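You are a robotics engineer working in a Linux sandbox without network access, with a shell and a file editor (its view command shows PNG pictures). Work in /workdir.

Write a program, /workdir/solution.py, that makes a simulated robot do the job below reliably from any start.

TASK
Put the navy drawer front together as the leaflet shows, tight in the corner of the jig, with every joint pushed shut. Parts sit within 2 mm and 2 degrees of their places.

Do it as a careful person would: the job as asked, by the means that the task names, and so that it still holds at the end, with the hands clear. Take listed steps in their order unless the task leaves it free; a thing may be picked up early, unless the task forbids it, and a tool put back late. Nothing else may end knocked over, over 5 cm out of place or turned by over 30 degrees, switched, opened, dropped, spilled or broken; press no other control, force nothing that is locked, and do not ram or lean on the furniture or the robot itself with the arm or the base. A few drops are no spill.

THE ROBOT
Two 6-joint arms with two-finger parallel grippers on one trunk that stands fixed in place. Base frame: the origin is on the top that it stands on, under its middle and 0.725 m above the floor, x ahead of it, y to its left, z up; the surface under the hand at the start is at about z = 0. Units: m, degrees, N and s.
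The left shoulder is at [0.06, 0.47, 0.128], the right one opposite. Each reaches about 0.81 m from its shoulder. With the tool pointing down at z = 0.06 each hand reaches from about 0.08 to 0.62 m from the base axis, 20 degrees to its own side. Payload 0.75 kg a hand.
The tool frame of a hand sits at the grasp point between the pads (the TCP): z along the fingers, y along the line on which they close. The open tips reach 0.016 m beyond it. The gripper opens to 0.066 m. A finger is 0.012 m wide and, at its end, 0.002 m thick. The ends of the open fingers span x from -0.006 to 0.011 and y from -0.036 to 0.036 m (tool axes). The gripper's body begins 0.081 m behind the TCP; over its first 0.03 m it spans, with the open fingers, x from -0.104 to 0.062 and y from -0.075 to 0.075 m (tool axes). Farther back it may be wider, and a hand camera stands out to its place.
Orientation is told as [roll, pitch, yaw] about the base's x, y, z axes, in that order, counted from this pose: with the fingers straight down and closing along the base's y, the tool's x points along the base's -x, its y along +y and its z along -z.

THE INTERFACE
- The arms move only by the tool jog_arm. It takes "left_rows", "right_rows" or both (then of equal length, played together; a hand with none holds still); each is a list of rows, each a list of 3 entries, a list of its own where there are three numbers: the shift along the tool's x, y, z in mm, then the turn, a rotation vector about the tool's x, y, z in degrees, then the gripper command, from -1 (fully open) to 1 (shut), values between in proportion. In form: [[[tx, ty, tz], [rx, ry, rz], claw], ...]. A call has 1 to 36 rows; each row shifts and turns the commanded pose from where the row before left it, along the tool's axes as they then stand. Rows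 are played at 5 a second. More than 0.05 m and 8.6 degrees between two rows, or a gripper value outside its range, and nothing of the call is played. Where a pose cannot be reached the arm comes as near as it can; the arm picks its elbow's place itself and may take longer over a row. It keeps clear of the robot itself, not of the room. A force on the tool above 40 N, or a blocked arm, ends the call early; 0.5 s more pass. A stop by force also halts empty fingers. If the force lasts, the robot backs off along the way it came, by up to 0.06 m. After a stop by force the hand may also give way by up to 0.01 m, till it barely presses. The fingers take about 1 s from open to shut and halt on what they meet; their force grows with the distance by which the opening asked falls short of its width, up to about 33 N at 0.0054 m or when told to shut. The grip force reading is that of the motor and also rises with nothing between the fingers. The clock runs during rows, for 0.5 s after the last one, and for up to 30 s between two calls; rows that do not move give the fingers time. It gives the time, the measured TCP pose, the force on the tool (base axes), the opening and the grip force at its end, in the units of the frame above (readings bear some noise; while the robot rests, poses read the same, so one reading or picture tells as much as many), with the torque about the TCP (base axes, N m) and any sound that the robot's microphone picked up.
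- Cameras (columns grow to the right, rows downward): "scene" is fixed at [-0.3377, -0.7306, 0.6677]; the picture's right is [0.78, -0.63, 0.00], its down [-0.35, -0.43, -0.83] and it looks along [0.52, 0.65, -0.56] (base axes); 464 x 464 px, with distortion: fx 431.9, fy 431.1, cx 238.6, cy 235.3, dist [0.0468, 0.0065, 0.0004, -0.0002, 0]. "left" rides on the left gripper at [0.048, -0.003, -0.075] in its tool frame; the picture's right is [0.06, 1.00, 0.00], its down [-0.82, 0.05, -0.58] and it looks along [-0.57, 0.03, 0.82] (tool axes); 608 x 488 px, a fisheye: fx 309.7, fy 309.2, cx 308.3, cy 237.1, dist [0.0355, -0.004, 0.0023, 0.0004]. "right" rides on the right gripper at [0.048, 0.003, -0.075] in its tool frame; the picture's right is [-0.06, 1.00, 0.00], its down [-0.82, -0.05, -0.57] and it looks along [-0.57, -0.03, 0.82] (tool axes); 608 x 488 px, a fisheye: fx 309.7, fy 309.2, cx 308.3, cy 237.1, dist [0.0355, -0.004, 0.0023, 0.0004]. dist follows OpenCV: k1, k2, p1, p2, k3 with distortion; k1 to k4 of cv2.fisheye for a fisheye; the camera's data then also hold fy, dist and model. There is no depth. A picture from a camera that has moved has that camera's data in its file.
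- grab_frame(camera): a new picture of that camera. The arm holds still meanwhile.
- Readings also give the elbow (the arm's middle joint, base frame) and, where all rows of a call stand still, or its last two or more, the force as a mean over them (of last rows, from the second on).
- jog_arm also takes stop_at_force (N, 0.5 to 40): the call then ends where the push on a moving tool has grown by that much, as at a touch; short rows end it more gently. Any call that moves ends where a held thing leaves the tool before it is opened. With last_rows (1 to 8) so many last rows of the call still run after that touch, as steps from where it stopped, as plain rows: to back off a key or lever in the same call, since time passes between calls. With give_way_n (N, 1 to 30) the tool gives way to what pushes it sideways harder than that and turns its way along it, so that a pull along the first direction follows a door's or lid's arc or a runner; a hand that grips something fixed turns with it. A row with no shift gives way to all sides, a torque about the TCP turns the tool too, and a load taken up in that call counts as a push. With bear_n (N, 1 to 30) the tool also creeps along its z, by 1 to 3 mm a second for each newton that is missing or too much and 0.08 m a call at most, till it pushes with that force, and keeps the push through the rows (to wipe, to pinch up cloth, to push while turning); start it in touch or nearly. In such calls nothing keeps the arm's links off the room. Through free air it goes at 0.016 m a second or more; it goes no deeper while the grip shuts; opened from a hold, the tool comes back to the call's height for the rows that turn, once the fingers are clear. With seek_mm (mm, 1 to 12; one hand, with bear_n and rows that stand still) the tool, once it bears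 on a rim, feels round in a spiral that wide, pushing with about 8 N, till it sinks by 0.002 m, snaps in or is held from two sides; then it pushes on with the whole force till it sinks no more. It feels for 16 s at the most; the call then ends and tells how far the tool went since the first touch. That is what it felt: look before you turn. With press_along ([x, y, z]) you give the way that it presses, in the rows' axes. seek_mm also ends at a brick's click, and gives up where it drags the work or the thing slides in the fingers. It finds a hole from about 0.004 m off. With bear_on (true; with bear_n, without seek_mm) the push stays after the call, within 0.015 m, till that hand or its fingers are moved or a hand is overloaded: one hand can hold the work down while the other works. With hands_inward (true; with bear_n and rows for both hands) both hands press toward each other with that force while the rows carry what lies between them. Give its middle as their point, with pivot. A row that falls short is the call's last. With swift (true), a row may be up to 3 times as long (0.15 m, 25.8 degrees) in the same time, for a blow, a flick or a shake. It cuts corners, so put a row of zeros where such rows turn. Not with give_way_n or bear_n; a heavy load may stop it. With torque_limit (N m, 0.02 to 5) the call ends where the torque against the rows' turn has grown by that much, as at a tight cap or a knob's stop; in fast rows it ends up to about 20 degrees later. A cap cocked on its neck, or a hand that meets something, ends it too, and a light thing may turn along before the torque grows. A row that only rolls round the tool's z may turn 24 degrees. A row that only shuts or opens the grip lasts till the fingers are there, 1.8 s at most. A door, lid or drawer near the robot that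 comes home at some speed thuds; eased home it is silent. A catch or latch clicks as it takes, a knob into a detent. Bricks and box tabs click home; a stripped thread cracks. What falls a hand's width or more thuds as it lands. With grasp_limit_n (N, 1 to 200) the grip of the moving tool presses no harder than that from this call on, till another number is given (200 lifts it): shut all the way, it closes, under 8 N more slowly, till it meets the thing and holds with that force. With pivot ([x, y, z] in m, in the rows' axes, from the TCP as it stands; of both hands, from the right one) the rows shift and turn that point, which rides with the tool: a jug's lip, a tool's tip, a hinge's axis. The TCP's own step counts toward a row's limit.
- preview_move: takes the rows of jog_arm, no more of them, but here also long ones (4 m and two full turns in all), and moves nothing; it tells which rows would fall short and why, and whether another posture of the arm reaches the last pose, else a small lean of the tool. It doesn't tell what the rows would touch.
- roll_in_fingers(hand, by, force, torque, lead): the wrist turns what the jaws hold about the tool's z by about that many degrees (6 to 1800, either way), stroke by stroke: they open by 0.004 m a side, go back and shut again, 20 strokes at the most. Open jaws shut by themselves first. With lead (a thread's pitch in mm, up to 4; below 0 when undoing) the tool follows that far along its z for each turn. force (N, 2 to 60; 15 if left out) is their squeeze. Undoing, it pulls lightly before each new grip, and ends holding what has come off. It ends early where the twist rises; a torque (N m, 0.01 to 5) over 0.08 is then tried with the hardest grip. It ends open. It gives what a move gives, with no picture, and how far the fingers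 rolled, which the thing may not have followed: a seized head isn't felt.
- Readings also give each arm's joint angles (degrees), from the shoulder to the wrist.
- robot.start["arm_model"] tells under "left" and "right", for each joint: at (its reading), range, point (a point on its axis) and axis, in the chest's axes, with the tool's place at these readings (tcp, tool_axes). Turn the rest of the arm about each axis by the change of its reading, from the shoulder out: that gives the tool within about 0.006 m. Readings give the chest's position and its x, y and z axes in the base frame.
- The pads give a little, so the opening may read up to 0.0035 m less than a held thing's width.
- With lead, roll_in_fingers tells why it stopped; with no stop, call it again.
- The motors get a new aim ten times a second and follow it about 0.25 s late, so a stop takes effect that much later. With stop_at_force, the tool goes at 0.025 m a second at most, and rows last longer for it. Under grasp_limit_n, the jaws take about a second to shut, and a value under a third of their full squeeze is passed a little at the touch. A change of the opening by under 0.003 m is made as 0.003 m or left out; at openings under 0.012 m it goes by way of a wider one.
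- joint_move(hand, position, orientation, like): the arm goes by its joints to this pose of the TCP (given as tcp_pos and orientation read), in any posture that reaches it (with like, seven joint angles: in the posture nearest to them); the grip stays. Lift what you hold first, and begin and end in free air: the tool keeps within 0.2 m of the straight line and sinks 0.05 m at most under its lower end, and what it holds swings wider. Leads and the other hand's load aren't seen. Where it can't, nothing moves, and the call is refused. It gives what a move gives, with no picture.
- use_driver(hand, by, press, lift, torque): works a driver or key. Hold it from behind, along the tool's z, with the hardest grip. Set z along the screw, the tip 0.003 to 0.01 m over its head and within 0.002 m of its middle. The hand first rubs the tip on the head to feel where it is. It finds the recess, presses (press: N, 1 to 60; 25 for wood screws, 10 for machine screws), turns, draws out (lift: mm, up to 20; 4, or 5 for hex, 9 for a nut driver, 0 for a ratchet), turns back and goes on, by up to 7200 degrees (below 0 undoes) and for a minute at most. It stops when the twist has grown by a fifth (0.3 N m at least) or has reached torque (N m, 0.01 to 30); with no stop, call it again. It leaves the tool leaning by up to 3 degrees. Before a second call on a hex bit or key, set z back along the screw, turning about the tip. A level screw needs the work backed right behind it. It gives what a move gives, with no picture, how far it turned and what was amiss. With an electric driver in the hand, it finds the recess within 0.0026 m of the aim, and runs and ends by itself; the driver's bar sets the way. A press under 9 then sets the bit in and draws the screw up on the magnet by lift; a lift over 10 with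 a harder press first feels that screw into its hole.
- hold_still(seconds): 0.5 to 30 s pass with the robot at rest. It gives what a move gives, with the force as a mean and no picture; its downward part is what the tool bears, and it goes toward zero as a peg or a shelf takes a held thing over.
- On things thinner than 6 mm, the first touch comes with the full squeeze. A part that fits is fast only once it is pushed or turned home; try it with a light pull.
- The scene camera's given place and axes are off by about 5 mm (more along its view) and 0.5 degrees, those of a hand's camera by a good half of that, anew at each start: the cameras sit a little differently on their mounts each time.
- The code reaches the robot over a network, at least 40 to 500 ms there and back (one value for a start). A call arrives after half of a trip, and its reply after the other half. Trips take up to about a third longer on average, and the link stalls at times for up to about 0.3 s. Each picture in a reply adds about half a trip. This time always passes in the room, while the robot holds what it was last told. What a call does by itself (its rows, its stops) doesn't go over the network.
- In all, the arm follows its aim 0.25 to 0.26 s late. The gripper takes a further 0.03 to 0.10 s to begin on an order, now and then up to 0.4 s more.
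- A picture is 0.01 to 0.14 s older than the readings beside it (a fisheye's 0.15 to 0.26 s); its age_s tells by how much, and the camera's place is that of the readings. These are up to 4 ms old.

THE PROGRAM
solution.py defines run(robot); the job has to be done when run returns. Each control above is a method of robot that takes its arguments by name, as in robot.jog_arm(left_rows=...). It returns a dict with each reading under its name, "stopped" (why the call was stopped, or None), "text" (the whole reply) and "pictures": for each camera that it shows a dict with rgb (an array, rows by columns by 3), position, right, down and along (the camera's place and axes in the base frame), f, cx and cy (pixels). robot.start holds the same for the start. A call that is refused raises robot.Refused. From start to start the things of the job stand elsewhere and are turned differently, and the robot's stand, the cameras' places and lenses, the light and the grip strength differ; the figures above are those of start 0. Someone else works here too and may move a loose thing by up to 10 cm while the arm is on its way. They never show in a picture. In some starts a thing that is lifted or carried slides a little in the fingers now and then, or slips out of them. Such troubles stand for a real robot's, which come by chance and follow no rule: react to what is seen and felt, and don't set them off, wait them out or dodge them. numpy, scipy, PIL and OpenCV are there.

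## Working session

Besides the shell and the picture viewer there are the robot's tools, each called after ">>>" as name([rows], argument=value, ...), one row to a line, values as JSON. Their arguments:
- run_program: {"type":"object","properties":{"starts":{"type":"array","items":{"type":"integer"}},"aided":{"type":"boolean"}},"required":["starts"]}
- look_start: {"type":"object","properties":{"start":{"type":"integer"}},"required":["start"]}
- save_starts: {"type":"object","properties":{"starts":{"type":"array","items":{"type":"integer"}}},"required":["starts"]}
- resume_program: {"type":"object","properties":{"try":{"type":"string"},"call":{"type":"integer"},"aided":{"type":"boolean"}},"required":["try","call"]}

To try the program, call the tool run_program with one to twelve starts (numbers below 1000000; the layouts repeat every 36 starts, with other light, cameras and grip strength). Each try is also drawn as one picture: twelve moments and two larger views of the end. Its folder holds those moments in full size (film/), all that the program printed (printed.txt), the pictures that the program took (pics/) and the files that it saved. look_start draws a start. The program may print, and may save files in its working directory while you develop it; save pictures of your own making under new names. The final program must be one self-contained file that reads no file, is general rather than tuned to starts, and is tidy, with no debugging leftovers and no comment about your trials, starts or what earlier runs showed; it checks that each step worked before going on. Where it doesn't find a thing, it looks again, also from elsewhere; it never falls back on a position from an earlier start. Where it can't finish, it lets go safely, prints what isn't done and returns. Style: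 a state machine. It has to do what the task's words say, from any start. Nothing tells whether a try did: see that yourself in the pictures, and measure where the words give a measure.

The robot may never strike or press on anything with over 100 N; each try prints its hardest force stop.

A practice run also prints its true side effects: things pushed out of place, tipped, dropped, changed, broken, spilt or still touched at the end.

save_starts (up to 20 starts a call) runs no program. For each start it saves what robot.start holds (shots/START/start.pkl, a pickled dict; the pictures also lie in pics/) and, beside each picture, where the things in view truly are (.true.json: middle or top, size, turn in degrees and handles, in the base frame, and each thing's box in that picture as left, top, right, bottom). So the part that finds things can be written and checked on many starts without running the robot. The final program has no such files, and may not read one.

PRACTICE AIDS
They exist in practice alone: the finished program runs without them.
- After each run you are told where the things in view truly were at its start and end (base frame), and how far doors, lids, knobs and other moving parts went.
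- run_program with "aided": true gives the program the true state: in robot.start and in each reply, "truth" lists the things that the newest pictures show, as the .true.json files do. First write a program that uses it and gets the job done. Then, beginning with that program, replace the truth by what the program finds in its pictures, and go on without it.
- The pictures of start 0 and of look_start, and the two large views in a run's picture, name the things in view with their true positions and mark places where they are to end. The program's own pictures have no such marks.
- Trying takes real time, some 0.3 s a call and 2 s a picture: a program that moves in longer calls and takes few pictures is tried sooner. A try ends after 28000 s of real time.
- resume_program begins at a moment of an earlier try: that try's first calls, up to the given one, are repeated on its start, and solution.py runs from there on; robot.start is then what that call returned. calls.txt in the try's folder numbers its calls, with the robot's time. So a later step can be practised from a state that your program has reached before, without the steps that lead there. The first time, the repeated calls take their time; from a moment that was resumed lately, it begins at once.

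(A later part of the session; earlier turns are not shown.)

```bash
cd /workdir; cut -c1-200 runs/011_start1/log.txt | sed -n '/choose/,$p' | head -230
```

```text
== 29 choose
[('panel', array([ 262.5, -262.2,   -0.3,    4.5])), ('stile', array([ 367.9, -407.6,   -0.3,   44.7])), ('rail', array([291.7, 491.4,  -0.3, 148.5])), ('stile', array([360.4, 348.4,  -0.3, 158. ])), 
== 30 inspect
bands 1.0 0.15856625
== 32 choose
[('panel', array([ 262.8, -261.9,   -0.2,    4.5])), ('stile', array([ 368.2, -407.3,   -0.2,   44.7])), ('rail', array([292. , 491.8,  -0.2, 148.5])), ('stile', array([359.7, 351.3,  -0.2, 158. ])), 
== 32 grasp
hold 0.0 [ -3.7   0.   21.8 180. ] 0.0
hover [ 0.4 -1.8 22.4]
down [ 0.3 -0.9 -0.2] [0.4 0.2 2.6]
grip 48.2 30.9 [-0.3  0.4  5.4]
== 41 carry
load True 1.0 [ 1.  1. nan  1.] [ 0.5  0.1 -0.2  0.2  0.2  0.1] 48.2
load True 1.0 [ 1.  1. nan  1.] [ 0.  -0.  -0.  -0.1 -0.  -0. ] 48.2
== 45 set_down
load True 1.0 [ 1.  1. nan  1.] [-0.2  0.  -0.1  0.   0.   0. ] 48.2
load True 1.0 [ 1.  1. nan  1.] [-0.4  0.  -0.2  0.   0.1 -0. ] 48.2
landed [-0.6 -0.3  1.   0.2  0.3 -0.1] [-1.1  3.1  7. ]
53 built True 1.0 0 0.97 [ -8.6 -14.3  -0.1]
== 53 push
shove left 0 [-161.1  -38.9   35.1   -0. ] 0.0 to go 8.6
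 before [-0.6  0.8  0.1] [ 2.5 -1.   3.2]
 slid [-0.7 -2.1  0.9] [-3.   3.4  0.3]
 press 5 [-0.2 -2.9  0.9] [-0.5 -0.  -0.3] [-3.5 -2.4 -1.7]
 press 10 [-0.1 -2.8  1.1] [-0.5 -0.1 -0.1] [-9.4 -1.9 -1.8]
 press 15 [-0.  -2.9  1.3] [-0.6 -0.  -0.2] [-13.4  -0.9  -3.2]
 press 20 [ 0.2 -2.5  1.6] [-0.6 -0.  -0.1] [-17.6  -0.1  -1.3]
 press 25 [ 0.3 -2.5  1.7] [-0.6 -0.  -0.1] [-24.3   1.2  -1.4]
 back [ 1.7 -2.4 -0.7] [ 4.9 -4.3 -1.5]
66 built True 0.95 1 0.98 [  0.9 -14.4  -0. ]
shove left 1 [-69.1 -76.   35.1  90. ] 0.0 to go 14.4
 before [1.1 0.8 1.4] [ 0.2 -1.   2.6]
 slid [-1.2 -1.4 -1.5] [ 4.4 -6.6 -1. ]
 press 5 [-1.  -1.2 -1.5] [-0.  -0.3 -0.1] [-2.1 -4.3  0.3]
 press 10 [-1.1 -1.2 -1.4] [-0.1 -0.2  0. ] [-4.2 -8.6  0.7]
 press 15 [-1.  -1.1 -1.4] [-0.1 -0.1  0.1] [ -3.1 -12.5   1. ]
 press 20 [-1.  -1.  -1.4] [-0.1 -0.1  0.1] [  0.3 -19.5   3. ]
 press 25 [-0.9 -1.  -1.5] [-0.1 -0.1  0.1] [  0.3 -26.    3.7]
 back [-0.8  2.6  0.8] [-3.5  4.4  0.4]
79 built True 1.0 1 0.79 [-0.1  0.5 -0. ]
== 79 choose
[('panel', array([ 263.7, -262.2,    0.2,    4.5])), ('stile', array([ 369.2, -407.6,    0.2,   44.7])), ('rail', array([293. , 491.4,   0.2, 148.5])), ('rail', array([ 350.4, -181.4,    0.2,   -2.3])
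== 79 inspect
bands 1.0 0.018826632
== 81 choose
[('panel', array([ 263.9, -262.3,    0.3,    4.5])), ('stile', array([ 369.3, -407.6,    0.3,   44.7])), ('rail', array([292.6, 493.7,   0.3, -31.6])), ('rail', array([ 350.5, -181.4,    0.3,   -2.3])
== 81 grasp
hold 0.0 [ 3.7  0.  21.8 -0. ] 0.0
hover [ 0.6 -0.2 23.4]
down [-1.2  0.3 -0.3] [0.8 0.7 2.5]
grip 48.2 30.9 [3.  0.1 4.9]
== 90 carry
load True 1.0 [ 1.  1.  1. nan] [-1.2 -0.  -1.3  0.   0.5  0. ] 48.2
load True 0.98 [1.  0.9 1.  nan] [ 0.4  0.2 -0.2  0.6  0.1  0. ] 48.2
== 94 set_down
load True 0.99 [ 1.  1. nan nan] [ 1.1  0.2 -0.6  0.  -0.  -0. ] 48.2
load True 1.0 [ 1.  1. nan nan] [ 0.3 -0.2  0.4  0.  -0.1  0. ] 48.2
landed [ 0.2 -1.7  1.  -0.1 -0.4 -0.1] [-2.2  3.1  4. ]
105 built True 0.98 1 0.97 [-0.2  0.7  0.1] 1 1.00 [-13.7 -17.7  -0.1]
== 105 push
shove left 0 [ -75.5 -167.8   35.1   -0. ] 0.0 to go 13.7
 before [ 1.3  0.3 -0.7] [-3.4  5.7  0.6]
 slid [-1.6 -0.4 -0.1] [-5.4  6.   0.8]
 press 5 [-1.3 -1.1  0.8] [-0.   0.1  0.1] [-3.1 -2.7  0.5]
 press 10 [-1.2 -1.   0.9] [-0.   0.1  0.1] [-9.9 -0.5  0.2]
 press 15 [-1.  -0.9  1.1] [-0.   0.1  0.1] [-15.4   0.5   0.5]
 press 20 [-0.9 -0.8  1.3] [-0.   0.1 -0. ] [-18.4  -1.3   1.2]
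 press 25 [-0.8 -0.6  1.6] [-0.   0.1  0.1] [-22.8  -2.4   2.3]
 back [ 3.3  0.7 -3.8] [ 3.8 -3.8 -1. ]
122 built True 0.98 1 0.99 [ 0.4  0.5 -0.1] 1 0.85 [  0.6 -17.3  -0. ]
shove right 1 [ -23.9 -289.4   35.1   90. ] 0.0 to go 17.3
 before [-0.3  0.4 -1. ] [0.6 1.3 2.8]
 slid [ 3.7 -5.9 -0.2] [ -6.3 -12.2  -1.2]
 press 5 [ 4.6 -5.5 -0.6] [-0.1  0.1 -0.7] [6.9 1.3 1.1]
 press 10 [ 4.1 -5.  -0.5] [ 0.2 -0.  -0.8] [ 4.4 -4.1 -1.8]
 press 15 [ 2.2 -3.8 -0.3] [ 0.2  0.1 -0.8] [ 3.  -9.4 -1.8]
 press 20 [-1.  -0.4  0.8] [ 0.4  0.1 -0.5] [  5.1 -11.6   0.3]
 press 25 [2.7 0.8 6.4] [ 0.6 -0.3 -0.7] [ -2.3 -26.5  -1.7]
 back [ 0.5  2.4 -2.8] [ 4.4  6.3 -0.6]
136 built True 0.8 1 0.88 [-0.4  0.8 -0.1] 1 1.00 [-1.3  0.2 -0.5]
== 136 choose
[('panel', array([ 263.9, -263.4,    0.4,    4.5])), ('stile', array([ 369.3, -408.8,    0.4,   44.7])), ('rail', array([ 350.6, -182.6,    0.4,   -2.3]))]
== 136 grasp
hold 1.7 [ 0.5  0.  21.  -0. ] 10.0
hover [-0.2  0.1 16.9]
down [-0.1  0.1  0.1] [0.2 0.2 3.1]
grip 58.2 30.5 [ 0.9 -0.9  4.6]
== 145 carry
load True 1.0 [ 1.  1.  1. nan] [-0.3  0.1 -0.  -0.1 -0.2  0.1] 58.2
load True 1.0 [ 1.  1.  1. nan] [ 0.1  0.  -0.   0.2 -0.   0. ] 58.2
== 149 set_down
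load True 1.0 [ 1.  1. nan nan] [-0.4  0.   0.   0.1 -0.  -0. ] 58.2
load True 1.0 [ 1.  1. nan nan] [-0.5  0.  -0.   0.  -0.4 -0. ] 58.2
landed [ 0.6 -0.2  1.  -0.2 -0.1 -0. ] [-3.9 -6.8  1.9]
159 built True 0.99 1 0.86 [-0.5  0.8  0. ] 0 0.43 [-1.3  0.2 -0.5] 1 1.00 [-23.3 -16.2  -0.1]
== 159 push
shove right 0 [-135.4 -166.3   35.1   -0. ] 0.0 to go 23.3
 before [-0.4  0.4 -3.3] [ 3.7 10.5 -1.1]
 slid [-7.5  3.3  1.1] [-2.   0.9  0.2]
 press 5 [-7.4  2.9 -0.5] [0.3 0.1 0.5] [-1.5  9.7 -1.5]
 press 10 [ 0.1 -0.8  0.5] [ 0.1 -0.4 -0.1] [-2.7 12.7  1.9]
 press 15 [ 0.5 -1.   3.4] [ 0.1 -0.3  0.2] [-17.5  -6.3  -1.8]
  STOP 168 stopped in row 5 (right hand): the arm was blocked (hand on something outside); the commanded pose is now the measured one
TROUBLE 168 stopped in row 5 (right hand): the arm was blocked (hand on something outside); the commanded pose is now the measured one
== 168 recover
== 169 search
== 169 choose
[('stile', array([ 369.3, -408.8,    0.4,   44.7])), ('rail', array([ 350.6, -182.6,    0.4,   -2.3]))]
== 169 inspect
bands 1.0 0.108863525
== 171 choose
[('stile', array([ 369.3, -408.8,    0.4,   44.7])), ('rail', array([ 350.3, -182.5,    0.4,   -2.3]))]
== 171 grasp
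hold 1.0 [ -0.5   0.   23.  180. ] -10.0
hover [ 1.1  1.9 34.5]
down [ 0.5  3.  11.1] [ 0.7 -0.6  2.2]
TROUBLE 181 the fingers did not get down beside the part
== 181 recover
== 182 search
hint [ 350.4 -182.6    0.4   -2.3]
== 184 search
== 187 search
== 190 search
== 193 search
== 196 search
== 199 search
== 202 search
== 205 search
hint [-133.2  473.3    0.3   -2. ]
via [array([-143. ,   43.2,  270.3, -133.4]), array([-103. ,  103.2,  350.3, -133.4]), array([-475.7,  308.8,  280. ,   45. ]), array([-515.7,  248.8,  200. ,   45. ])]
  TEXT 206 ['left hand out of reach, approached as far as the arm can: row 23 (row 23: joint 5 at its end (1 is at the shoulder); short by 0.005 m and 3.0 degrees)']
== 208 search
hint [-74.6 -10.5   0.2  18. ]
via [array([-128.3, -681.8,  245.1,   -0.3]), array([-128.3, -741.8,  245.1,   -0.3]), array([-558.6, -351.3,  200. ,   20. ]), array([-558.6, -291.3,  200. ,   20. ])]
== 211 search
via [array([-563.2, -290.5,  204.3,   19.6]), array([-563.2, -350.5,  204.3,   19.6]), array([-151.5, -578.7,  270.2,  135. ]), array([-151.5, -518.7,  270.2,  135. ])]
== 213 search
== 213 choose
[('stile', array([ 369.1, -408. ,    0.2,   44.6])), ('rail', array([ 350.9, -182.4,    0.2,   -2.2]))]
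== 213 inspect
bands 1.0 0.11374722
== 216 choose
[('stile', array([ 369.1, -408. ,    0.2,   44.6])), ('rail', array([ 350. , -182.7,    0.2,   -2.3]))]
== 216 grasp
hold 1.0 [ -0.5   0.   23.  180. ] -10.0
hover [ 0.1  0.5 23.1]
down [-0.2  0.1 -0.1] [ 0.9 -0.1  2.1]
grip 48.4 31.4 [ 0.1 -0.5  4. ]
== 226 carry
load True 1.0 [ 1.  1. nan  1.] [ 0.1 -0.1 -0.3 -0.2  0.4 -0.1] 48.4
  STOP 229 stopped in row 11 (right hand): the held thing left the tool; the commanded pose is now the measured one
TROUBLE 229 stopped in row 11 (right hand): the held thing left the tool; the commanded pose is now the measured one
== 229 recover
== 230 search
hint [284.   -6.2  54.8 -62.4]
== 232 search
hint [277.6 -67.8   0.2 146. ]
== 234 search
  TEXT 236 ['left hand out of reach, approached as far as the arm can: row 11 (row 11: joint 1 at its end (1 is at the shoulder); short by 0.019 m and 5.0 degrees)']
== 237 search
  TEXT 238 ['left hand out of reach, approached as far as the arm can: row 2 (row 2: joint 1 at its end (1 is at the shoulder); short by 0.033 m and 7.0 degrees)']
== 241 search
  TEXT 243 ['left hand out of reach, approached as far as the arm can: row 7 (row 7: joint 1 at its end (1 is at the shoulder); short by 0.016 m and 4.0 degrees)']
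== 245 search
  TEXT 246 ['left hand out of reach, approached as far as the arm can: row 8 (row 8: joint 1 at its end (1 is at the shoulder); short by 0.018 m and 4.0 degrees)']
== 249 search
  TEXT 251 ['left hand out of reach, approached as far as the arm can: row 8 (row 8: joint 1 at its end (1 is at the shoulder); short by 0.032 m and 8.0 degrees)']
== 253 search
  TEXT 254 ['left hand out of reach, approached as far as the arm can: row 12 (row 12: joint 1 at its end (1 is at the shoulder); short by 0.012 m and 3.0 degrees)']
== 257 search
  TEXT 259 ['left hand out of reach, approached as far as the arm can: row 9 (row 9: joint 1 at its end (1 is at the shoulder); short by 0.011 m and 3.0 degrees)']
== 260 search
  TEXT 261 ['left hand out of reach, approached as far as the arm can: row 2 (row 2: joint 1 at its end (1 is at the shoulder); short by 0.047 m and 3.0 degrees)']
== 264 search
hint [-189.8 -509.3    0.2   46. ]
via [array([-155.2, -516.8,  270.9,  135.5]), array([ -35.2, -636.8,  270.9,  135.5]), array([-448.9, -887.1,  200. ,   48. ]), array([-568.9, -767.1,  200. ,   48. ])]
== 268 search
via [array([-568. , -765.2,  197. ,   47.5]), array([-340.5, -841. ,  219.3, -123. ]), array([-122.2, -678.6,  240.6,   -0. ])]
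  TEXT 271 ['left hand out of reach, approached as far as the arm can: row 6 (row 6: joint 1 at its end (1 is at the shoulder); short by 0.021 m and 4.0 degrees)']
  TEXT 272 ['left hand out of reach, approached as far as the arm can: row 9 (row 9: joint 5 at its end (1 is at the shoulder); short by 0.007 m and 0.0 degrees)']
== 273 search
  TEXT 274 ['left hand out of reach, approached as far as the arm can: row 8 (row 8: joint 1 at its end (1 is at the shoulder); short by 0.042 m and 8.0 degrees)']
== 277 search
  TEXT 279 ['left hand out of reach, approached as far as the arm can: row 8 (row 8: joint 1 at its end (1 is at the shoulder); short by 0.031 m and 5.0 degrees)']
== 280 search
via [array([-684. ,  202.5,  249.8, -136.3]), array([-644. ,  202.5,  249.8, -136.3]), array([-75.9, 205.8, 239.8,   2. ]), array([-115.9,  205.8,  239.8,    2. ])]
  TEXT 281 ['left hand out of reach, approached as far as the arm can: row 2 (row 2: joint 1 at its end (1 is at the shoulder); short by 0.01 m and 2.0 degrees)']
== 284 search
== 284 choose
[('stile', array([ 368.2, -408.9,    0.2,   44.5])), ('rail', array([285.3, -72.2,  11.8, 144.3]))]
== 284 inspect
bands 1.0 0.01100097
== 286 choose
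[('stile', array([ 368.2, -408.9,    0.2,   44.5])), ('rail', array([285. , -71.7,  11.8, -35.6]))]
== 287 grasp
hold 1.5 [ 0.5  0.  23.  -0. ] 10.0
  TEXT 288 ['left hand out of reach, approached as far as the arm can: row 10 (row 10: joint 1 at its end (1 is at the shoulder); short by 0.036 m and 4.0 degrees)']
TROUBLE 289 the part is not where it was
== 289 recover
== 290 search
hint [285.  -71.7  11.8 -35.6]
via [array([-849.1,  173.3,  237.8,  -99.9]), array([-467.8,  130.2,  238.8, -123.5]), array([-115.9,  205.8,  239.8,    2. ])]
  TEXT 291 ['left hand out of reach, approached as far as the arm can: row 2 (row 2: joint 1 at its end (1 is at the shoulder); short by 0.042 m and 3.0 degrees)']
  TEXT 292 ['left hand out of reach, approached as far as the arm can: row 2 (row 2: joint 1 at its end (1 is at the shoulder); short by 0.005 m and 3.0 degrees)']
== 294 search
hint [ 432.7 -439.7    0.2  118. ]
== 296 search
  TEXT 298 ['left hand out of reach, approached as far as the arm can: row 2 (row 2: joint 1 at its end (1 is at the shoulder); short by 0.045 m and 6.0 degrees)']
== 300 search
via [array([-744.4,  158.4,  247.5,  -94.9]), array([-401.5,  184.3,  243.3,  -94.9]), array([-115.8,  205.8,  239.8,    2. ])]
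  TEXT 301 ['left hand out of reach, approached as far as the arm can: row 4 (row 4: joint 1 at its end (1 is at the shoulder); short by 0.047 m and 1.0 degrees)']
== 304 search
  TEXT 306 ['left hand out of reach, approached as far as the arm can: row 5 (row 5: the arm is stretched; short by 0.035 m and 4.0 degrees)']
  TEXT 307 ['left hand out of reach, approached as far as the arm can: row 4 (row 4: the arm is stretched; short by 0.021 m and 1.0 degrees)']
== 308 search
  TEXT 309 ['left hand out of reach, approached as far as the arm can: row 5 (row 5: joint 1 at its end (1 is at the shoulder); short by 0.022 m and 3.0 degrees)']
== 312 search
  TEXT 314 ['left hand out of reach, approached as far as the arm can: row 6 (row 6: joint 1 at its end (1 is at the shoulder); short by 0.008 m and 1.0 degrees)']
  TEXT 315 ['left hand out of reach, approached as far as the arm can: row 1 (row 1: joint 1 at its end (1 is at the shoulder); short by 0.006 m and 2.0 degrees)']
== 316 search
via [array([-857.7,  168.6,  234.7,  -76.7]), array([-471.9,  128. ,  237.4, -112.1]), array([-115.8,  205.8,  239.8,    2. ])]
  TEXT 317 ['left hand out of reach, approached as far as the arm can: row 7 (row 7: joint 1 at its end (1 is at the shoulder); short by 0.024 m and 6.0 degrees)']
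== 320 search
  TEXT 322 ['left hand out of reach, approached as far as the arm can: row 6 (row 6: joint 1 at its end (1 is at the shoulder); short by 0.034 m and 2.0 degrees)']
== 323 search
  TEXT 324 ['left hand out of reach, approached as far as the arm can: row 10 (row 10: joint 5 at its end (1 is at the shoulder); short by 0.021 m and 5.0 degrees)']
== 326 search
  TEXT 328 ['left hand out of reach, approached as far as the arm can: row 2 (row 2: joint 5 at its end (1 is at the shoulder); short by 0.042 m and 3.0 degrees)']
== 329 search
hint [ 122.1 -168.7    0.3  122. ]
```

```bash
cd /workdir; cat src/b_shapes.py; cat src/e_find.py
```

```text
# ---------------------------------------------------------------- shapes
# A part's frame lies in the middle of its underside, x along it, the groove on +y.
# The jig's frame lies on the bench under the inner corner, x ahead, y to the left.

DIM = dict(width=49.1, thick=18.9, stile=140.0, rail=202.0, tongue=8.5, lip=6.4, panel_w=59.0, panel_t=12.6,
           field_l=207.2, field_w=48.5, board=11.6, fence=11.1, fence_w=26.0, far_l=340.0, left_l=150.0,
           board_x=175.0, board_y=345.0, s1=20.0, s2=170.0, s3=320.0, s4=30.0, s5=130.0, s6=165.0, s7=15.0, s8=330.0, sm=13.0, head=1.4)

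DARK, PALE, CREASE = 0, 1, 2


class Shape:
    """Solid boxes, the edges that show in pictures, and screw heads."""

    def __init__(self, name, length=0.0, width=0.0, height=0.0):
        self.name, self.length, self.width, self.height = name, length, width, height
        self.navy_length, self.navy_width = length, width
        self.solids, self.navy, self.edges, self.screws = [], [], [], np.zeros((0, 3))

    def solid(self, low, high, navy=False):
        self.solids.append((np.array(low, float), np.array(high, float)))
        self.navy.append(navy)

    def edge(self, a, b, inward, look, facing=(), weight=1.0):
        """It shows when the camera lies on the positive side of all the `facing` normals."""
        self.edges.append((np.array(a, float), np.array(b, float), np.array(inward, float), look, facing, weight))

    def navy_block(self, tenon=None):
        hx, hy, top = self.length / 2, self.width / 2, self.height
        self.solid((-hx, -hy, 0), (hx, hy, top), True)
        for sign in (-1, 1):
            for out, a, b in ((sign * EY, np.array([-hx, sign * hy, 0]), np.array([hx, sign * hy, 0])),
                              (sign * EX, np.array([sign * hx, -hy, 0]), np.array([sign * hx, hy, 0]))):
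                self.edge(a + top * EZ, b + top * EZ, -out, DARK, (-out,))
                self.edge(a + top * EZ, b + top * EZ, -out, CREASE, (out,), 0.5)
                if tenon is None or not out[0]:
                    self.edge(a, b, EZ, DARK, (out,), 0.7)
            for side in (-1, 1):
                foot = np.array([sign * hx, side * hy, 0])
                if tenon is None and side < 0:
                    self.edge(foot, foot + top * EZ, -sign * EX, DARK, (side * EY, -sign * EX))
                    self.edge(foot, foot + top * EZ, -side * EY, DARK, (-side * EY, sign * EX))

    def top_face(self, x0, x1, y0, y1, z, look, sides="nfrl", weight=1.0):
        for key, a, b, inward in (("n", (x0, y0, z), (x0, y1, z), EX), ("f", (x1, y0, z), (x1, y1, z), -EX),
                                  ("r", (x0, y0, z), (x1, y0, z), EY), ("l", (x0, y1, z), (x1, y1, z), -EY)):
            if key in sides:
                self.edge(a, b, inward, look, (), weight)


def make_shapes(DIM):
    d = {k: v * MM for k, v in DIM.items()}
    stile = Shape("stile", d["stile"], d["width"], d["thick"])
    stile.navy_block()
    rail = Shape("rail", d["rail"], d["width"], d["thick"])
    rail.navy_block(tenon=True)
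    reach = d["rail"] / 2 + d["tongue"]
    rail.solid((-reach, -d["width"] / 2, d["lip"]), (reach, d["width"] / 2 - d["tongue"], d["panel_t"]))
    panel = Shape("panel", 2 * reach, d["panel_w"], d["panel_t"])
    panel.solid((-reach, -d["panel_w"] / 2, d["lip"]), (reach, d["panel_w"] / 2, d["panel_t"]))
    panel.top_face(-d["field_l"] / 2, d["field_l"] / 2, -d["field_w"] / 2, d["field_w"] / 2, d["panel_t"], DARK)
    panel.navy_length, panel.navy_width = d["field_l"], d["field_w"]
    jig = Shape("jig")
    z0, z1, w = d["board"], d["board"] + d["fence"], d["fence_w"]
    jig.solid((-d["board_x"], -d["board_y"], 0), (w, w, z0))
    jig.solid((0, -d["far_l"], z0), (w, 0, z1))
    jig.solid((-d["left_l"], 0, z0), (w, w, z1))
    jig.top_face(0, w, -d["far_l"], 0, z1, PALE, "nfr")
    jig.top_face(-d["left_l"], 0, 0, w, z1, PALE, "nrl")
    jig.top_face(0, w, 0, w, z1, PALE, "fl")
    jig.top_face(-d["board_x"], 0, -d["board_y"], w, z0, PALE, "nr", 0.7)
    m = d["sm"]
    jig.screws = np.array([(m, -d["s1"], z1), (m, -d["s2"], z1), (m, -d["s3"], z1), (-d["s4"], m, z1), (-d["s5"], m, z1),
                           (-d["s6"], d["s7"], z0), (-d["s6"], -d["s8"], z0)]) + d["head"] * EZ
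    return stile, rail, panel, jig


STILE, RAIL, PANEL, JIG = make_shapes(DIM)


class Body:
    def __init__(self, shape, T, sigma=None):
        self.shape, self.T, self.sigma = shape, T, sigma



# ---------------------------------------------------------------- finding things

def flat_sigma(shift, turn):
    return np.array([shift, shift, 1e-6, 1e-6, 1e-6, turn])


def sides_found(body):
    """The share of edge points found in place on each long side and each end; nan where too few can show."""
    points, shares = body.rows[:, :3], []
    on_end = np.abs(points[:, 0]) > body.shape.navy_length / 2 - 0.2 * MM
    for pick in [~on_end & (sign * points[:, 1] > 0) for sign in (1, -1)] + [on_end & (sign * points[:, 0] > 0) for sign in (1, -1)]:
        edges = [body.good[pick & (body.rows[:, 8] == edge)] for edge in np.unique(body.rows[pick, 8])]
        shares.append(max([good.mean() for good in edges if len(good) >= 4], default=np.nan))
    return np.array(shares)


def face(view, image, body, ys, zs):
    """The image along lines that run the body's length at these y and z, where the view is free."""
    xs = np.linspace(-0.45, 0.45, 120) * body.shape.navy_length
    uv = view.project(apply(body.T, np.stack(np.broadcast_arrays(xs, np.c_[ys], np.c_[zs]), -1)))
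    return sample(image, uv)[:, sample(view.free, uv).min(0) > 0.99]


def has_rim(view, body):
    """Whether a pale strip runs beside the navy face on both sides, as on the panel."""
    for side in (-1, 1):
        strips = face(view, view.blue, body, side * (body.shape.navy_width / 2 + np.array([3, 9]) * MM), body.shape.height)
        if strips.shape[1] < 20 or np.median(strips[0] - strips[1]) < 0.13:
            return False
    return True


def banding(view, body):
    """The long side that faces the camera, and how banded it looks: a groove is, a plain side is not."""
    side = np.sign(apply(inverse(body.T), view.T[:3, 3])[1])
    heights = np.arange(5, 16.1, 0.5) * MM
    patch = face(view, view.colour, body, side * body.shape.width / 2, heights)
    if patch.shape[1] < 30:
        return side, np.nan
    patch, heights = np.log(cv2.blur(patch, (9, 1)) + 15), heights - heights.mean()
    patch -= patch.mean(0)
    patch -= heights[:, None, None] * np.einsum("i,ijk->jk", heights, patch) / (heights @ heights)
    return side, np.median(np.sqrt((patch ** 2).mean((0, 2))))


def navy_spots(view, known):
    """Rough poses of bars of navy in the view, other than the known bodies, the clearest first."""
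    cell, count = 3 * MM, 300
    steps = (np.arange(count) - count // 2) * cell
    frame = pose((*view.T[:2, 3], 0))
    navy = np.minimum(np.clip((view.cool - 0.3) / 0.15, -1, 1), np.clip((0.7 - view.red) / 0.1, -1, 1))
    top, seen = view.top_view(navy.astype(np.float32), frame, steps, steps, 10 * MM)
    top *= seen & (np.hypot(steps[:, None], steps) < 1.5 * view.T[2, 3])
    grid = apply(frame, np.stack(np.broadcast_arrays(steps[:, None], steps, 10 * MM), -1)).reshape(-1, 3)
    top[blocked(view.T[:3, 3], grid, known).reshape(top.shape)] = 0
    for _ in range(6):
        best = (0.45 * STILE.length * STILE.width / cell ** 2, None)
        for degrees in range(0, 180, 4):
            turn = cv2.getRotationMatrix2D((count // 2, count // 2), -degrees, 1)
            turned = cv2.warpAffine(top, turn, (count, count))
            for shape in (STILE, RAIL):
                size = np.array([shape.width, shape.length]) // (2 * cell) * 2 + 1
                inner, outer = (cv2.boxFilter(image, -1, tuple(int(n) for n in size + grow), normalize=False)
                                for image, grow in ((turned, 0), (np.maximum(turned, 0), 8)))
                score = inner - 0.4 * (outer - cv2.boxFilter(np.maximum(turned, 0), -1, tuple(int(n) for n in size), normalize=False))
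                i, j = np.unravel_index(np.argmax(score), score.shape)
                if score[i, j] > best[0]:
                    best = (score[i, j], shape, frame @ flat_pose(0, 0, 0, degrees * DEG) @ pose((steps[i], steps[j], 0)))
        if best[1] is None:
            return
        _, shape, T = best
        yield shape, T
        local = apply(inverse(T), grid).reshape(count, count, 3)
        top[(np.abs(local[..., 0]) < shape.length / 2 + 6 * MM) & (np.abs(local[..., 1]) < shape.width / 2 + 6 * MM)] = -0.5


def identify(view, shape, T, scenery):
    """The part at a navy spot, if the view shows all of its outline; else None."""
    camera, fits = view.T, []
    on_jig = box_distance(T[None, :3, 3], *JIG.solids[0])[0] < shape.length / 2
    for shape in ([STILE] if shape is STILE else [PANEL, RAIL]):
        for height in (0, DIM["board"] * MM)[:1 + on_jig]:
            rise = (height + shape.height - 10 * MM) / (camera[2, 3] - 10 * MM)
            part = Body(shape, pose(np.r_[(camera - T)[:2, 3] * rise / 2, height]) @ T, flat_sigma(10 * MM, 4 * DEG))
            fit(view, [part], view.doubt, (14, 9, 6, 4, 3), scenery)
            if part.support > 0.65 and (sides_found(part) > 0.5).all() and has_rim(view, part) == (shape is PANEL):
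                fits.append((np.mean(np.minimum(np.abs(part.error), 1.5)), len(fits), part))
            view.T = camera
    return min(fits)[2] if fits else None


def find_leaflet(views):
    """The pose of the middle of the leaflet's foot line, which is white behind and wood in front, or None."""
    cell = 4 * MM
    xs, ys = np.arange(-0.02, 0.40, cell), np.arange(-0.85, 0.55, cell)
    best = (8, None)
    for yaw in np.arange(-21, 21.1, 3) * DEG:
        frame, total, count = flat_pose(0, -0.15, 0, yaw) @ pose((0, 0.15, 0)), 0, 0
        for view in views:
            white = np.minimum(np.clip((view.cool - 0.17) / 0.1, -1, 1), np.clip((view.red - 0.6) / 0.2, -1, 1))
            top, seen = view.top_view(white.astype(np.float32), frame, xs, ys, 0)
            total, count = total + top * seen, count + seen
        white = (total / np.maximum(count, 1)).astype(np.float32)
        line, ends = (cv2.boxFilter(white, -1, (int(length / cell), 3), normalize=False) / 3 for length in (LEAFLET_LENGTH, 1.3 * LEAFLET_LENGTH))
        score = np.roll(2 * line - ends, -2, 0) - np.roll(line, 2, 0)
        score[xs < DIM["fence_w"] * MM + 3 * cell] = 0
        i, j = np.unravel_index(np.argmax(score[:-3]), score.shape)
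        if score[i, j] > best[0]:
            best = (score[i, j], frame @ pose((xs[i], ys[j], 0)))
    return best[1]


# ---------------------------------------------------------------- keeping clear

LEAFLET_LENGTH, LEAFLET_DEPTH, LEAFLET_HEIGHT = 0.42, 0.193, 0.265
HAND = [(np.array(low) * MM, np.array(high) * MM) for low, high in (
    ((-106, -77, -200), (66, 77, -79)), ((-30, -62, -79), (28, 62, -30)), ((-14, -45, -30), (16, 45, 17)))]


def box_distance(points, low, high):
    beyond = np.maximum(low - points, points - high)
    return np.linalg.norm(np.maximum(beyond, 0), axis=1) + np.minimum(beyond.max(1), 0)


def crowding(T, gap, bodies):
    """How deep the backs of the fingers would reach into these bodies, in all; their tips count most."""
    backs = np.array([(x - 0.2 * up * np.sign(-x), side * (gap / 2 / MM + 3 + 0.45 * up), 17 - up)
                      for x in (-3, 10) for side in (-1, 1) for up in (0, 8, 16)]) * MM
    depth = np.zeros(len(backs))
    for body in bodies:
        for low, high in body.shape.solids:
            depth = np.maximum(depth, 1.5 * MM - box_distance(apply(inverse(body.T) @ T, backs), low, high))
    return depth @ np.tile([3, 1, 0.5], 4) / 4


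class Room:
    """What the hands must not meet, as balls: the robot's mast and arm stands and the leaflet; and the wall behind."""

    def __init__(self, base, shoulders, leaflet):
        balls = [(0, 0, z, 0.052 - 0.2 * z) for z in (0.02, 0.05, 0.08)]
        balls += [(-0.3 * (z - 0.07), 0, z, 0.022) for z in np.arange(0.11, 0.5, 0.02)]
        balls += [(x, y, z, 0.068) for x, y, _ in shoulders for z in (0.02, 0.06, 0.1, 0.14)]
        balls = np.array(balls)
        balls[:, :3] = apply(base, balls[:, :3])
        sheet = [(LEAFLET_DEPTH / 2 * (1 + slope), y, LEAFLET_HEIGHT * (1 - abs(slope)), 0.008)
                 for slope in np.linspace(-1, 1, 21) for y in np.linspace(-0.5, 0.5, 15) * LEAFLET_LENGTH]
        sheet = np.array(sheet)
        sheet[:, :3] = apply(leaflet, sheet[:, :3])
        self.balls = np.r_[balls, sheet]
        self.wall = apply(leaflet, (LEAFLET_DEPTH, 0, 0))[0]

    def clearance(self, T, boxes):
        local = apply(inverse(T), self.balls[:, :3])
        least = np.inf
        for low, high in boxes:
            distance = box_distance(local, low, high) - self.balls[:, 3]
            farthest = T[0, 3] + np.maximum(T[0, :3] * low, T[0, :3] * high).sum()
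            least = min(least, distance.min(), self.wall - farthest)
        return least
```

```bash
cd /workdir; cat src/a_geom.py src/c_view.py
```

```text
import cv2
import numpy as np
from scipy.spatial.transform import Rotation

MM = 0.001
DEG = np.pi / 180
EX, EY, EZ = np.eye(3)
TOOL_DOWN = np.diag([-1.0, 1.0, -1.0])


# ---------------------------------------------------------------- poses

def rot(vector):
    return cv2.Rodrigues(np.asarray(vector, float))[0]


def rotvec(matrix):
    return Rotation.from_matrix(matrix).as_rotvec()


def frame_of(columns):
    """The true rotation nearest to three rounded axes."""
    return Rotation.from_matrix(np.array(columns, float).T).as_matrix()


def pose(position=(0, 0, 0), axes=None):
    T = np.eye(4)
    T[:3, 3] = position
    if axes is not None:
        T[:3, :3] = axes
    return T


def flat_pose(x, y, z, yaw):
    return pose((x, y, z), rot(yaw * EZ))


def tool_pose(position, heading, lean=0.0):
    """A hand whose camera faces `heading`; a positive lean turns the camera downward."""
    return pose(position, rot(heading * EZ) @ rot(lean * EY) @ TOOL_DOWN)


def inverse(T):
    return pose(-T[:3, :3].T @ T[:3, 3], T[:3, :3].T)


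def apply(T, points):
    return np.asarray(points, float) @ T[:3, :3].T + T[:3, 3]


def nudged(T, step):
    """T shifted by step[:3] and turned about its own origin by step[3:], in base axes."""
    return pose(T[:3, 3] + step[:3], rot(step[3:]) @ T[:3, :3])


def offset(T, reference):
    """The step that takes `reference` to T."""
    return np.r_[T[:3, 3] - reference[:3, 3], rotvec(T[:3, :3] @ reference[:3, :3].T)]


def yaw_of(T):
    return np.arctan2(T[1, 0], T[0, 0])


def heading_of(tool):
    return np.arctan2(-tool[0, 1], tool[1, 1])


def wrap(angle):
    return (angle + np.pi) % (2 * np.pi) - np.pi


def towards(angle):
    return np.array([np.cos(angle), np.sin(angle), 0.0])


def unit(vectors):
    return vectors / (np.linalg.norm(vectors, axis=-1, keepdims=True) + 1e-12)


# ---------------------------------------------------------------- pictures

# The outline of a finger in tool axes; y counts outward from its pad.
FINGER = np.array([(17.8, 22.6, -29.2), (8.6, 0.8, 18.8), (-1.2, 0.2, 17.3), (-26.2, 7.0, -52.7)]) * MM
FINGER_COVER = [np.array(points) * MM for points in (
    [(22.4, 33.5, -53.2), (8.6, 0.8, 18.8), (-1.2, 0.2, 17.3), (-28, 6.8, -55), (-30, 6, -80), (-30, 60, -80)],
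    [(26, 7, -44.6), (26, 60, -44.6), (-10, 60, -80), (-10, 20, -60)])]


def finger_points(outline, opening, side):
    return (outline + opening / 2 * EY) * (1, side, 1)


def sample(image, uv):
    uv = np.asarray(uv, np.float32)
    if not uv.size:
        return np.zeros(uv.shape[:-1] + image.shape[2:], image.dtype)
    grid = uv.reshape(len(uv), -1, 2)
    out = cv2.remap(image, grid[..., 0], grid[..., 1], cv2.INTER_LINEAR, borderMode=cv2.BORDER_CONSTANT)
    return out.reshape(uv.shape[:-1] + image.shape[2:])


def find_steps(image, uv, normal, reach):
    """Along each normal, within `reach` pixels: where the image rises most, and by how much."""
    along = np.arange(-reach - 1.5, reach + 1.51, 0.5)
    line = uv[:, None] + along[None, :, None] * normal[:, None]
    across = normal[:, None, ::-1] * (-1, 1)
    profile = sum(sample(image, line + k * across) for k in (-1.5, 0, 1.5)) / 3
    rise, along = profile[:, 4:] - profile[:, :-4], along[2:-2]
    best = np.argmax((rise * np.exp(-0.5 * (along / (1.2 * reach)) ** 2))[:, 1:-1], axis=1) + 1
    a, b, c = (rise[np.arange(len(best)), best + k] for k in (-1, 0, 1))
    return along[best] + 0.5 * np.clip(0.5 * (a - c) / np.minimum(a - 2 * b + c, -1e-6), -1, 1), b


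def blocked(eye, points, bodies, navy_only=False):
    """Which lines from the eye to the points run through a body."""
    hit = np.zeros(len(points), bool)
    for body in bodies:
        back = inverse(body.T)
        start = apply(back, eye)
        way = apply(back, points) - start
        way[np.abs(way) < 1e-9] = 1e-9
        for (low, high), navy in zip(body.shape.solids, body.shape.navy):
            if navy or not navy_only:
                t0, t1 = (low + 0.4 * MM - start) / way, (high - 0.4 * MM - start) / way
                enter, leave = np.minimum(t0, t1).max(1), np.maximum(t0, t1).min(1)
                hit |= (enter < leave) & (enter < 1) & (leave > 0)
    return hit


class View:
    """A hand camera's picture with its pose T in the room, as far as that is known."""

    def __init__(self, picture, mount, opening):
        self.focal = np.array([picture["f"], picture["fy"]])
        self.centre = np.array([picture["cx"], picture["cy"]])
        self.k = np.asarray(picture["dist"], float)
        self.rgb = np.asarray(picture["rgb"])
        self.colour = cv2.GaussianBlur(self.rgb.astype(np.float32), (0, 0), 0.7)
        self.T = np.eye(4)
        self.cover(mount, opening)
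        red, green, blue = cv2.split(self.colour)
        bright = self.colour[(self.free > 0) & (red > 1.15 * blue + 5) & (red > 70)]
        self.wood = np.median(bright, axis=0) if len(bright) > 500 else np.array([175.0, 145.0, 115.0])
        red, green, blue = cv2.split((self.colour / self.wood).astype(np.float32))
        self.cool = cv2.GaussianBlur(np.log((blue + 0.08) / (red + 0.08)), (0, 0), 0.8)
        self.red, self.blue = red, blue
        self.warm = 1.6 * red - blue
        self.looks = {DARK: self.warm, PALE: -blue, CREASE: -blue}

    def cover(self, mount, opening):
        """Mark the pixels that the fingers and the lens rim leave free."""
        free = np.zeros(self.rgb.shape[:2], np.uint8)
        cv2.circle(free, tuple(int(c) for c in self.centre), int(1.08 * self.focal[0]), 1, -1)
        for outline in FINGER_COVER:
            for side in (-1, 1):
                corners = finger_points(outline, opening, side)
                rim = np.concatenate([np.linspace(a, b, 12) for a, b in zip(corners, np.roll(corners, -1, 0))])
                cv2.fillPoly(free, [np.round(self.project(rim, mount)).astype(np.int32)], 0)
        free[-25:] = 0
        self.room = cv2.distanceTransform(np.pad(free, 1), cv2.DIST_L2, 3)[1:-1, 1:-1]
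        self.free = (self.room > 4).astype(np.float32)

    def bend(self, angle):
        return 1 + angle ** 2 * np.polyval(self.k[::-1], angle ** 2)

    def project(self, points, T=None):
        local = apply(inverse(self.T if T is None else T), points)
        radius = np.hypot(local[..., 0], local[..., 1]) + 1e-12
        angle = np.minimum(np.arctan2(radius, local[..., 2]), 1.9)
        return self.centre + self.focal * local[..., :2] * (angle * self.bend(angle) / radius)[..., None]

    def slopes(self, points, T=None):
        """The change of each point's pixel with its place: n x 2 x 3."""
        here = self.project(points, T)
        return np.stack([(self.project(points + 1e-5 * axis, T) - here) / 1e-5 for axis in np.eye(3)], -1)

    def top_view(self, image, frame, xs, ys, z):
        grid = np.stack(np.broadcast_arrays(xs[:, None], ys[None, :], z), -1)
        uv = self.project(apply(frame, grid))
        return sample(image, uv), sample(self.free, uv) > 0.99

    def outline(self, body, bodies, spacing=5.0):
        """Points on the body's edges that ought to show: place, outward normal in the picture, look, weight, edge."""
        eye = self.T[:3, 3]
        local_eye = apply(inverse(body.T), eye)
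        found = []
        for number, (a, b, inward, look, facing, weight) in enumerate(body.shape.edges):
            coarse = self.project(apply(body.T, np.linspace(a, b, 9)))
            run = np.r_[0, np.cumsum(np.minimum(np.linalg.norm(np.diff(coarse, axis=0), axis=1), 300))]
            if run[-1] < 8:
                continue
            share = np.interp(np.linspace(3, run[-1] - 3, int(run[-1] / spacing) + 1), run, np.linspace(0, 1, 9))
            points = a + share[:, None] * (b - a)
            sight = unit(local_eye - points)
            for normal in facing:
                keep = sight @ normal > (0.25 if look == CREASE else 0)
                points, sight = points[keep], sight[keep]
            found.append(np.c_[points, np.tile(np.r_[unit(b - a), inward, look, weight, number], (len(points), 1))])
        found = np.concatenate(found) if found else np.zeros((0, 12))
        world = apply(body.T, found[:, :3])
        keep = (sample(self.room, self.project(world)) > 5) & ~blocked(eye, world, bodies)
        found, world = found[keep], world[keep]
        slopes = self.slopes(world)
        tangent, inward = (np.einsum("nij,nj->ni", slopes, found[:, k:k + 3] @ body.T[:3, :3].T) for k in (3, 6))
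        normal = unit(tangent)[:, ::-1] * (-1, 1)
        normal *= -np.sign((normal * inward).sum(1))[:, None]
        gradient = np.einsum("ni,nij->nj", normal, slopes)
        beside = world + 4 * gradient / (gradient ** 2).sum(1, keepdims=True)
        others = [other for other in bodies if other is not body]
        keep = (found[:, 9] != DARK) | ~blocked(eye, eye + 3 * (beside - eye), others, navy_only=True)
        keep &= (found[:, 9] == PALE) | ~blocked(eye, eye + 0.9 * (beside - eye), others)
        return found[keep, :3], normal[keep], found[keep, 9], found[keep, 10], found[keep, 11]

    def measure(self, body, bodies, reach):
        """Rows of: point on the body, pixel where it was seen, normal, weight (0 if it was not seen), edge."""
        points, normal, look, weight, edge = self.outline(body, bodies)
        uv = self.project(apply(body.T, points))
        for kind, least in ((DARK, 0.06), (PALE, 0.04), (CREASE, 0.025)):
            pick = np.flatnonzero(look == kind)
            if len(pick):
                shift, rise = find_steps(self.looks[kind], uv[pick], normal[pick], reach)
                uv[pick] += shift[:, None] * normal[pick]
                inner = uv[pick] - 3 * normal[pick]
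                good = (rise > least) & (sample(self.room, uv[pick]) > 4)
                if kind == PALE:
                    good &= sample(self.red, inner) > 0.7
                else:
                    good &= sample(self.warm, inner) < 0.22
                if kind == CREASE:
                    good &= sample(self.red, uv[pick] + 2 * normal[pick]) < 0.45
                weight[pick] *= good
        rows = np.c_[points, uv, normal, weight, edge]
        return np.r_[rows, self.measure_screws(body, bodies, reach)]

    def measure_screws(self, body, bodies, reach):
        rows = [np.zeros((0, 9))]
        for number, point in enumerate(body.shape.screws):
            world = apply(body.T, point[None])
            uv, slope = self.project(world), self.slopes(world)[0, :, :2]
            scale = np.linalg.svd(slope, compute_uv=False)
            if sample(self.room, uv)[0] < 4 + 4 * MM * scale[0] or scale[1] < 450 or blocked(self.T[:3, 3], world, bodies)[0]:
                continue
            span = min(reach / scale[1], 14 * MM) + 7 * MM
            steps = np.arange(-span, span, 0.5 * MM)
            patch, seen = self.top_view(self.cool, body.T, point[0] + steps, point[1] + steps, point[2])
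            seen &= self.top_view(self.red, body.T, point[0] + steps, point[1] + steps, point[2])[0] > 0.3
            patch = np.where(seen, np.minimum(patch - np.median(patch), 0.3), 0).astype(np.float32)
            blob = cv2.GaussianBlur(patch, (0, 0), 4) - cv2.GaussianBlur(patch, (0, 0), 9)
            i, j = np.unravel_index(np.argmax(blob), blob.shape)
            if blob[i, j] < 0.025 or min(i, j, len(steps) - 1 - i, len(steps) - 1 - j) < 10:
                continue
            mass = np.maximum(blob[i - 6:i + 7, j - 6:j + 7] - 0.6 * blob[i, j], 0)
            shift = [mass.sum(1) @ steps[i - 6:i + 7], mass.sum(0) @ steps[j - 6:j + 7], 0] / mass.sum()
            uv = self.project(apply(body.T, point + shift))
            rows.append([np.r_[point, uv, normal, 1.5, 100 + number] for normal in np.eye(2)])
        return np.concatenate(rows)

    def errors(self, body, rows):
        """Pixel errors of the rows, and their change with steps of the camera and of the body."""
        world = apply(body.T, rows[:, :3])
        error = ((self.project(world) - rows[:, 3:5]) * rows[:, 5:7]).sum(1)
        gradient = np.einsum("ni,nij->nj", rows[:, 5:7], self.slopes(world))
        by_camera = -np.c_[gradient, np.cross(world - self.T[:3, 3], gradient)]
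        return error, by_camera, np.c_[gradient, np.cross(world - body.T[:3, 3], gradient)]


def camera_pose(picture):
    return pose(picture["position"], frame_of([picture["right"], picture["down"], picture["along"]]))


def fit_mount(views, opening, nominal):
    """The camera's place on the hand, from the outline of the fingers."""
    shares = (np.linspace(0.3, 0.95, 14), np.linspace(0.2, 0.8, 5), np.linspace(0.05, 0.9, 16))
    points, tangents = [], []
    for side in (-1, 1):
        corners = finger_points(FINGER, opening, side)
        for a, b, share in zip(corners, corners[1:], shares):
            points += list(a + share[:, None] * (b - a))
            tangents += [side * unit(b - a)] * len(share)
    points, tangents = np.array(points), np.array(tangents)
    image = np.mean([np.minimum(view.red, 0.9) for view in views], axis=0)
    view, mount = views[0], nominal
    prior = 1 / np.r_[[3 * MM] * 3, [0.25 * DEG] * 3] ** 2
    for reach in (34, 24, 16, 10, 6, 4, 3):
        slopes = view.slopes(points, mount)
        normal = unit(np.einsum("nij,nj->ni", slopes, tangents))[:, ::-1] * (-1, 1)
        shift, rise = find_steps(image, view.project(points, mount), normal, reach)
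        gradient = np.einsum("ni,nij->nj", normal, slopes)
        jacobian = -np.c_[gradient, np.cross(points - mount[:3, 3], gradient)]
        step = np.zeros(6)
        for _ in range(5):
            weight = (rise > 0.05) / (1 + ((jacobian @ step - shift) / (reach / 5)) ** 2)
            step = np.linalg.solve(jacobian.T @ (jacobian * weight[:, None]) + np.diag(prior),
                                   jacobian.T @ (weight * shift) - prior * offset(mount, nominal))
        mount = nudged(mount, step)
    return mount, np.mean((rise > 0.05) & (np.abs(shift) < 1))


def fit(view, bodies, camera_doubt, reaches=(12, 8, 5, 3, 3), scenery=()):
    """Move the camera, and the bodies that have a sigma, till their edges lie on the picture's.

    Each body gets `seen` (edge points that ought to show) and `support` (the share found in place)."""
    everything = list(bodies) + list(scenery)
    size = 6 * (1 + len(bodies))
    prior = np.zeros((size, size))
    prior[:6, :6] = np.linalg.inv(camera_doubt)
    for n, body in enumerate(bodies, 1):
        sigma = np.full(6, 1e-6) if body.sigma is None else body.sigma
        axes = np.kron(np.eye(2), body.T[:3, :3])
        prior[6 * n:6 * n + 6, 6 * n:6 * n + 6] = axes @ np.diag(1 / sigma ** 2) @ axes.T
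    movers = [view] + list(bodies)
    starts = [mover.T for mover in movers]
    for reach in reaches:
        for body in bodies:
            body.rows = view.measure(body, everything, reach)
        for softness in (reach / 2, reach / 4, reach / 6):
            normal = prior.copy()
            pull = prior @ np.concatenate([offset(mover.T, start) for mover, start in zip(movers, starts)])
            for n, body in enumerate(bodies, 1):
                error, by_camera, by_body = view.errors(body, body.rows)
                jacobian = np.c_[by_camera, by_body]
                weight = 0.25 * body.rows[:, 7] ** 2 / (1 + (error / max(softness, 0.7)) ** 2)
                index = np.r_[0:6, 6 * n:6 * n + 6]
                normal[np.ix_(index, index)] += jacobian.T @ (jacobian * weight[:, None])
                pull[index] += jacobian.T @ (weight * error)
            step = -np.linalg.solve(normal, pull)
            for n, mover in enumerate(movers):
                mover.T = nudged(mover.T, step[6 * n:6 * n + 6])
    spread = np.linalg.inv(normal)
    view.spread = spread[:6, :6]
    for n, body in enumerate(bodies, 1):
        body.spread = spread[6 * n:6 * n + 6, 6 * n:6 * n + 6]
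        body.error = view.errors(body, body.rows)[0]
        body.good = (np.abs(body.error) < 1.5) & (body.rows[:, 7] > 0)
        body.seen = len(body.rows)
        body.support = body.good.mean() if body.seen else 0.0


def find_jig(view):
    """The best match for the two pale fences in a view from above."""
    cell = 2.5 * MM
    xs, ys = np.arange(-0.1, 0.65, cell), np.arange(-0.55, 0.55, cell)
    width = int(round(DIM["fence_w"] * MM / cell))
    far, left = int(DIM["far_l"] * MM / cell), int(DIM["left_l"] * MM / cell)
    best = (-np.inf, None)
    for yaw in np.arange(-20, 20.1, 2) * DEG:
        frame = flat_pose(0, 0, 0, yaw)
        top, seen = view.top_view(view.blue, frame, xs, ys, (DIM["board"] + DIM["fence"]) * MM)
        top = cv2.blur(np.log(top + 0.05), (3, 3))
        score = 0
        for axis, length in ((0, far), (1, left)):
            def moved(image, by):
                return np.roll(image, by, axis)
            inside = np.minimum(moved(top, 2), moved(top, -2))
            ridge = np.clip(inside - np.maximum(moved(top, width - 2), moved(top, 2 - width)), -0.05, 0.15)
            ridge = (ridge * (seen & moved(seen, width) & moved(seen, -width))).astype(np.float32)
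            size = (length, 3) if axis == 0 else (3, length)
            total = cv2.blur(ridge, size) * length * (1 if axis == 0 else 1.5)
            score = score + np.roll(np.roll(total, length // 2, 1 - axis), -width // 2, axis)
        i, j = np.unravel_index(np.argmax(score), score.shape)
        if score[i, j] > best[0]:
            best = (score[i, j], frame @ pose((xs[i], ys[j], 0)))
    return best
```

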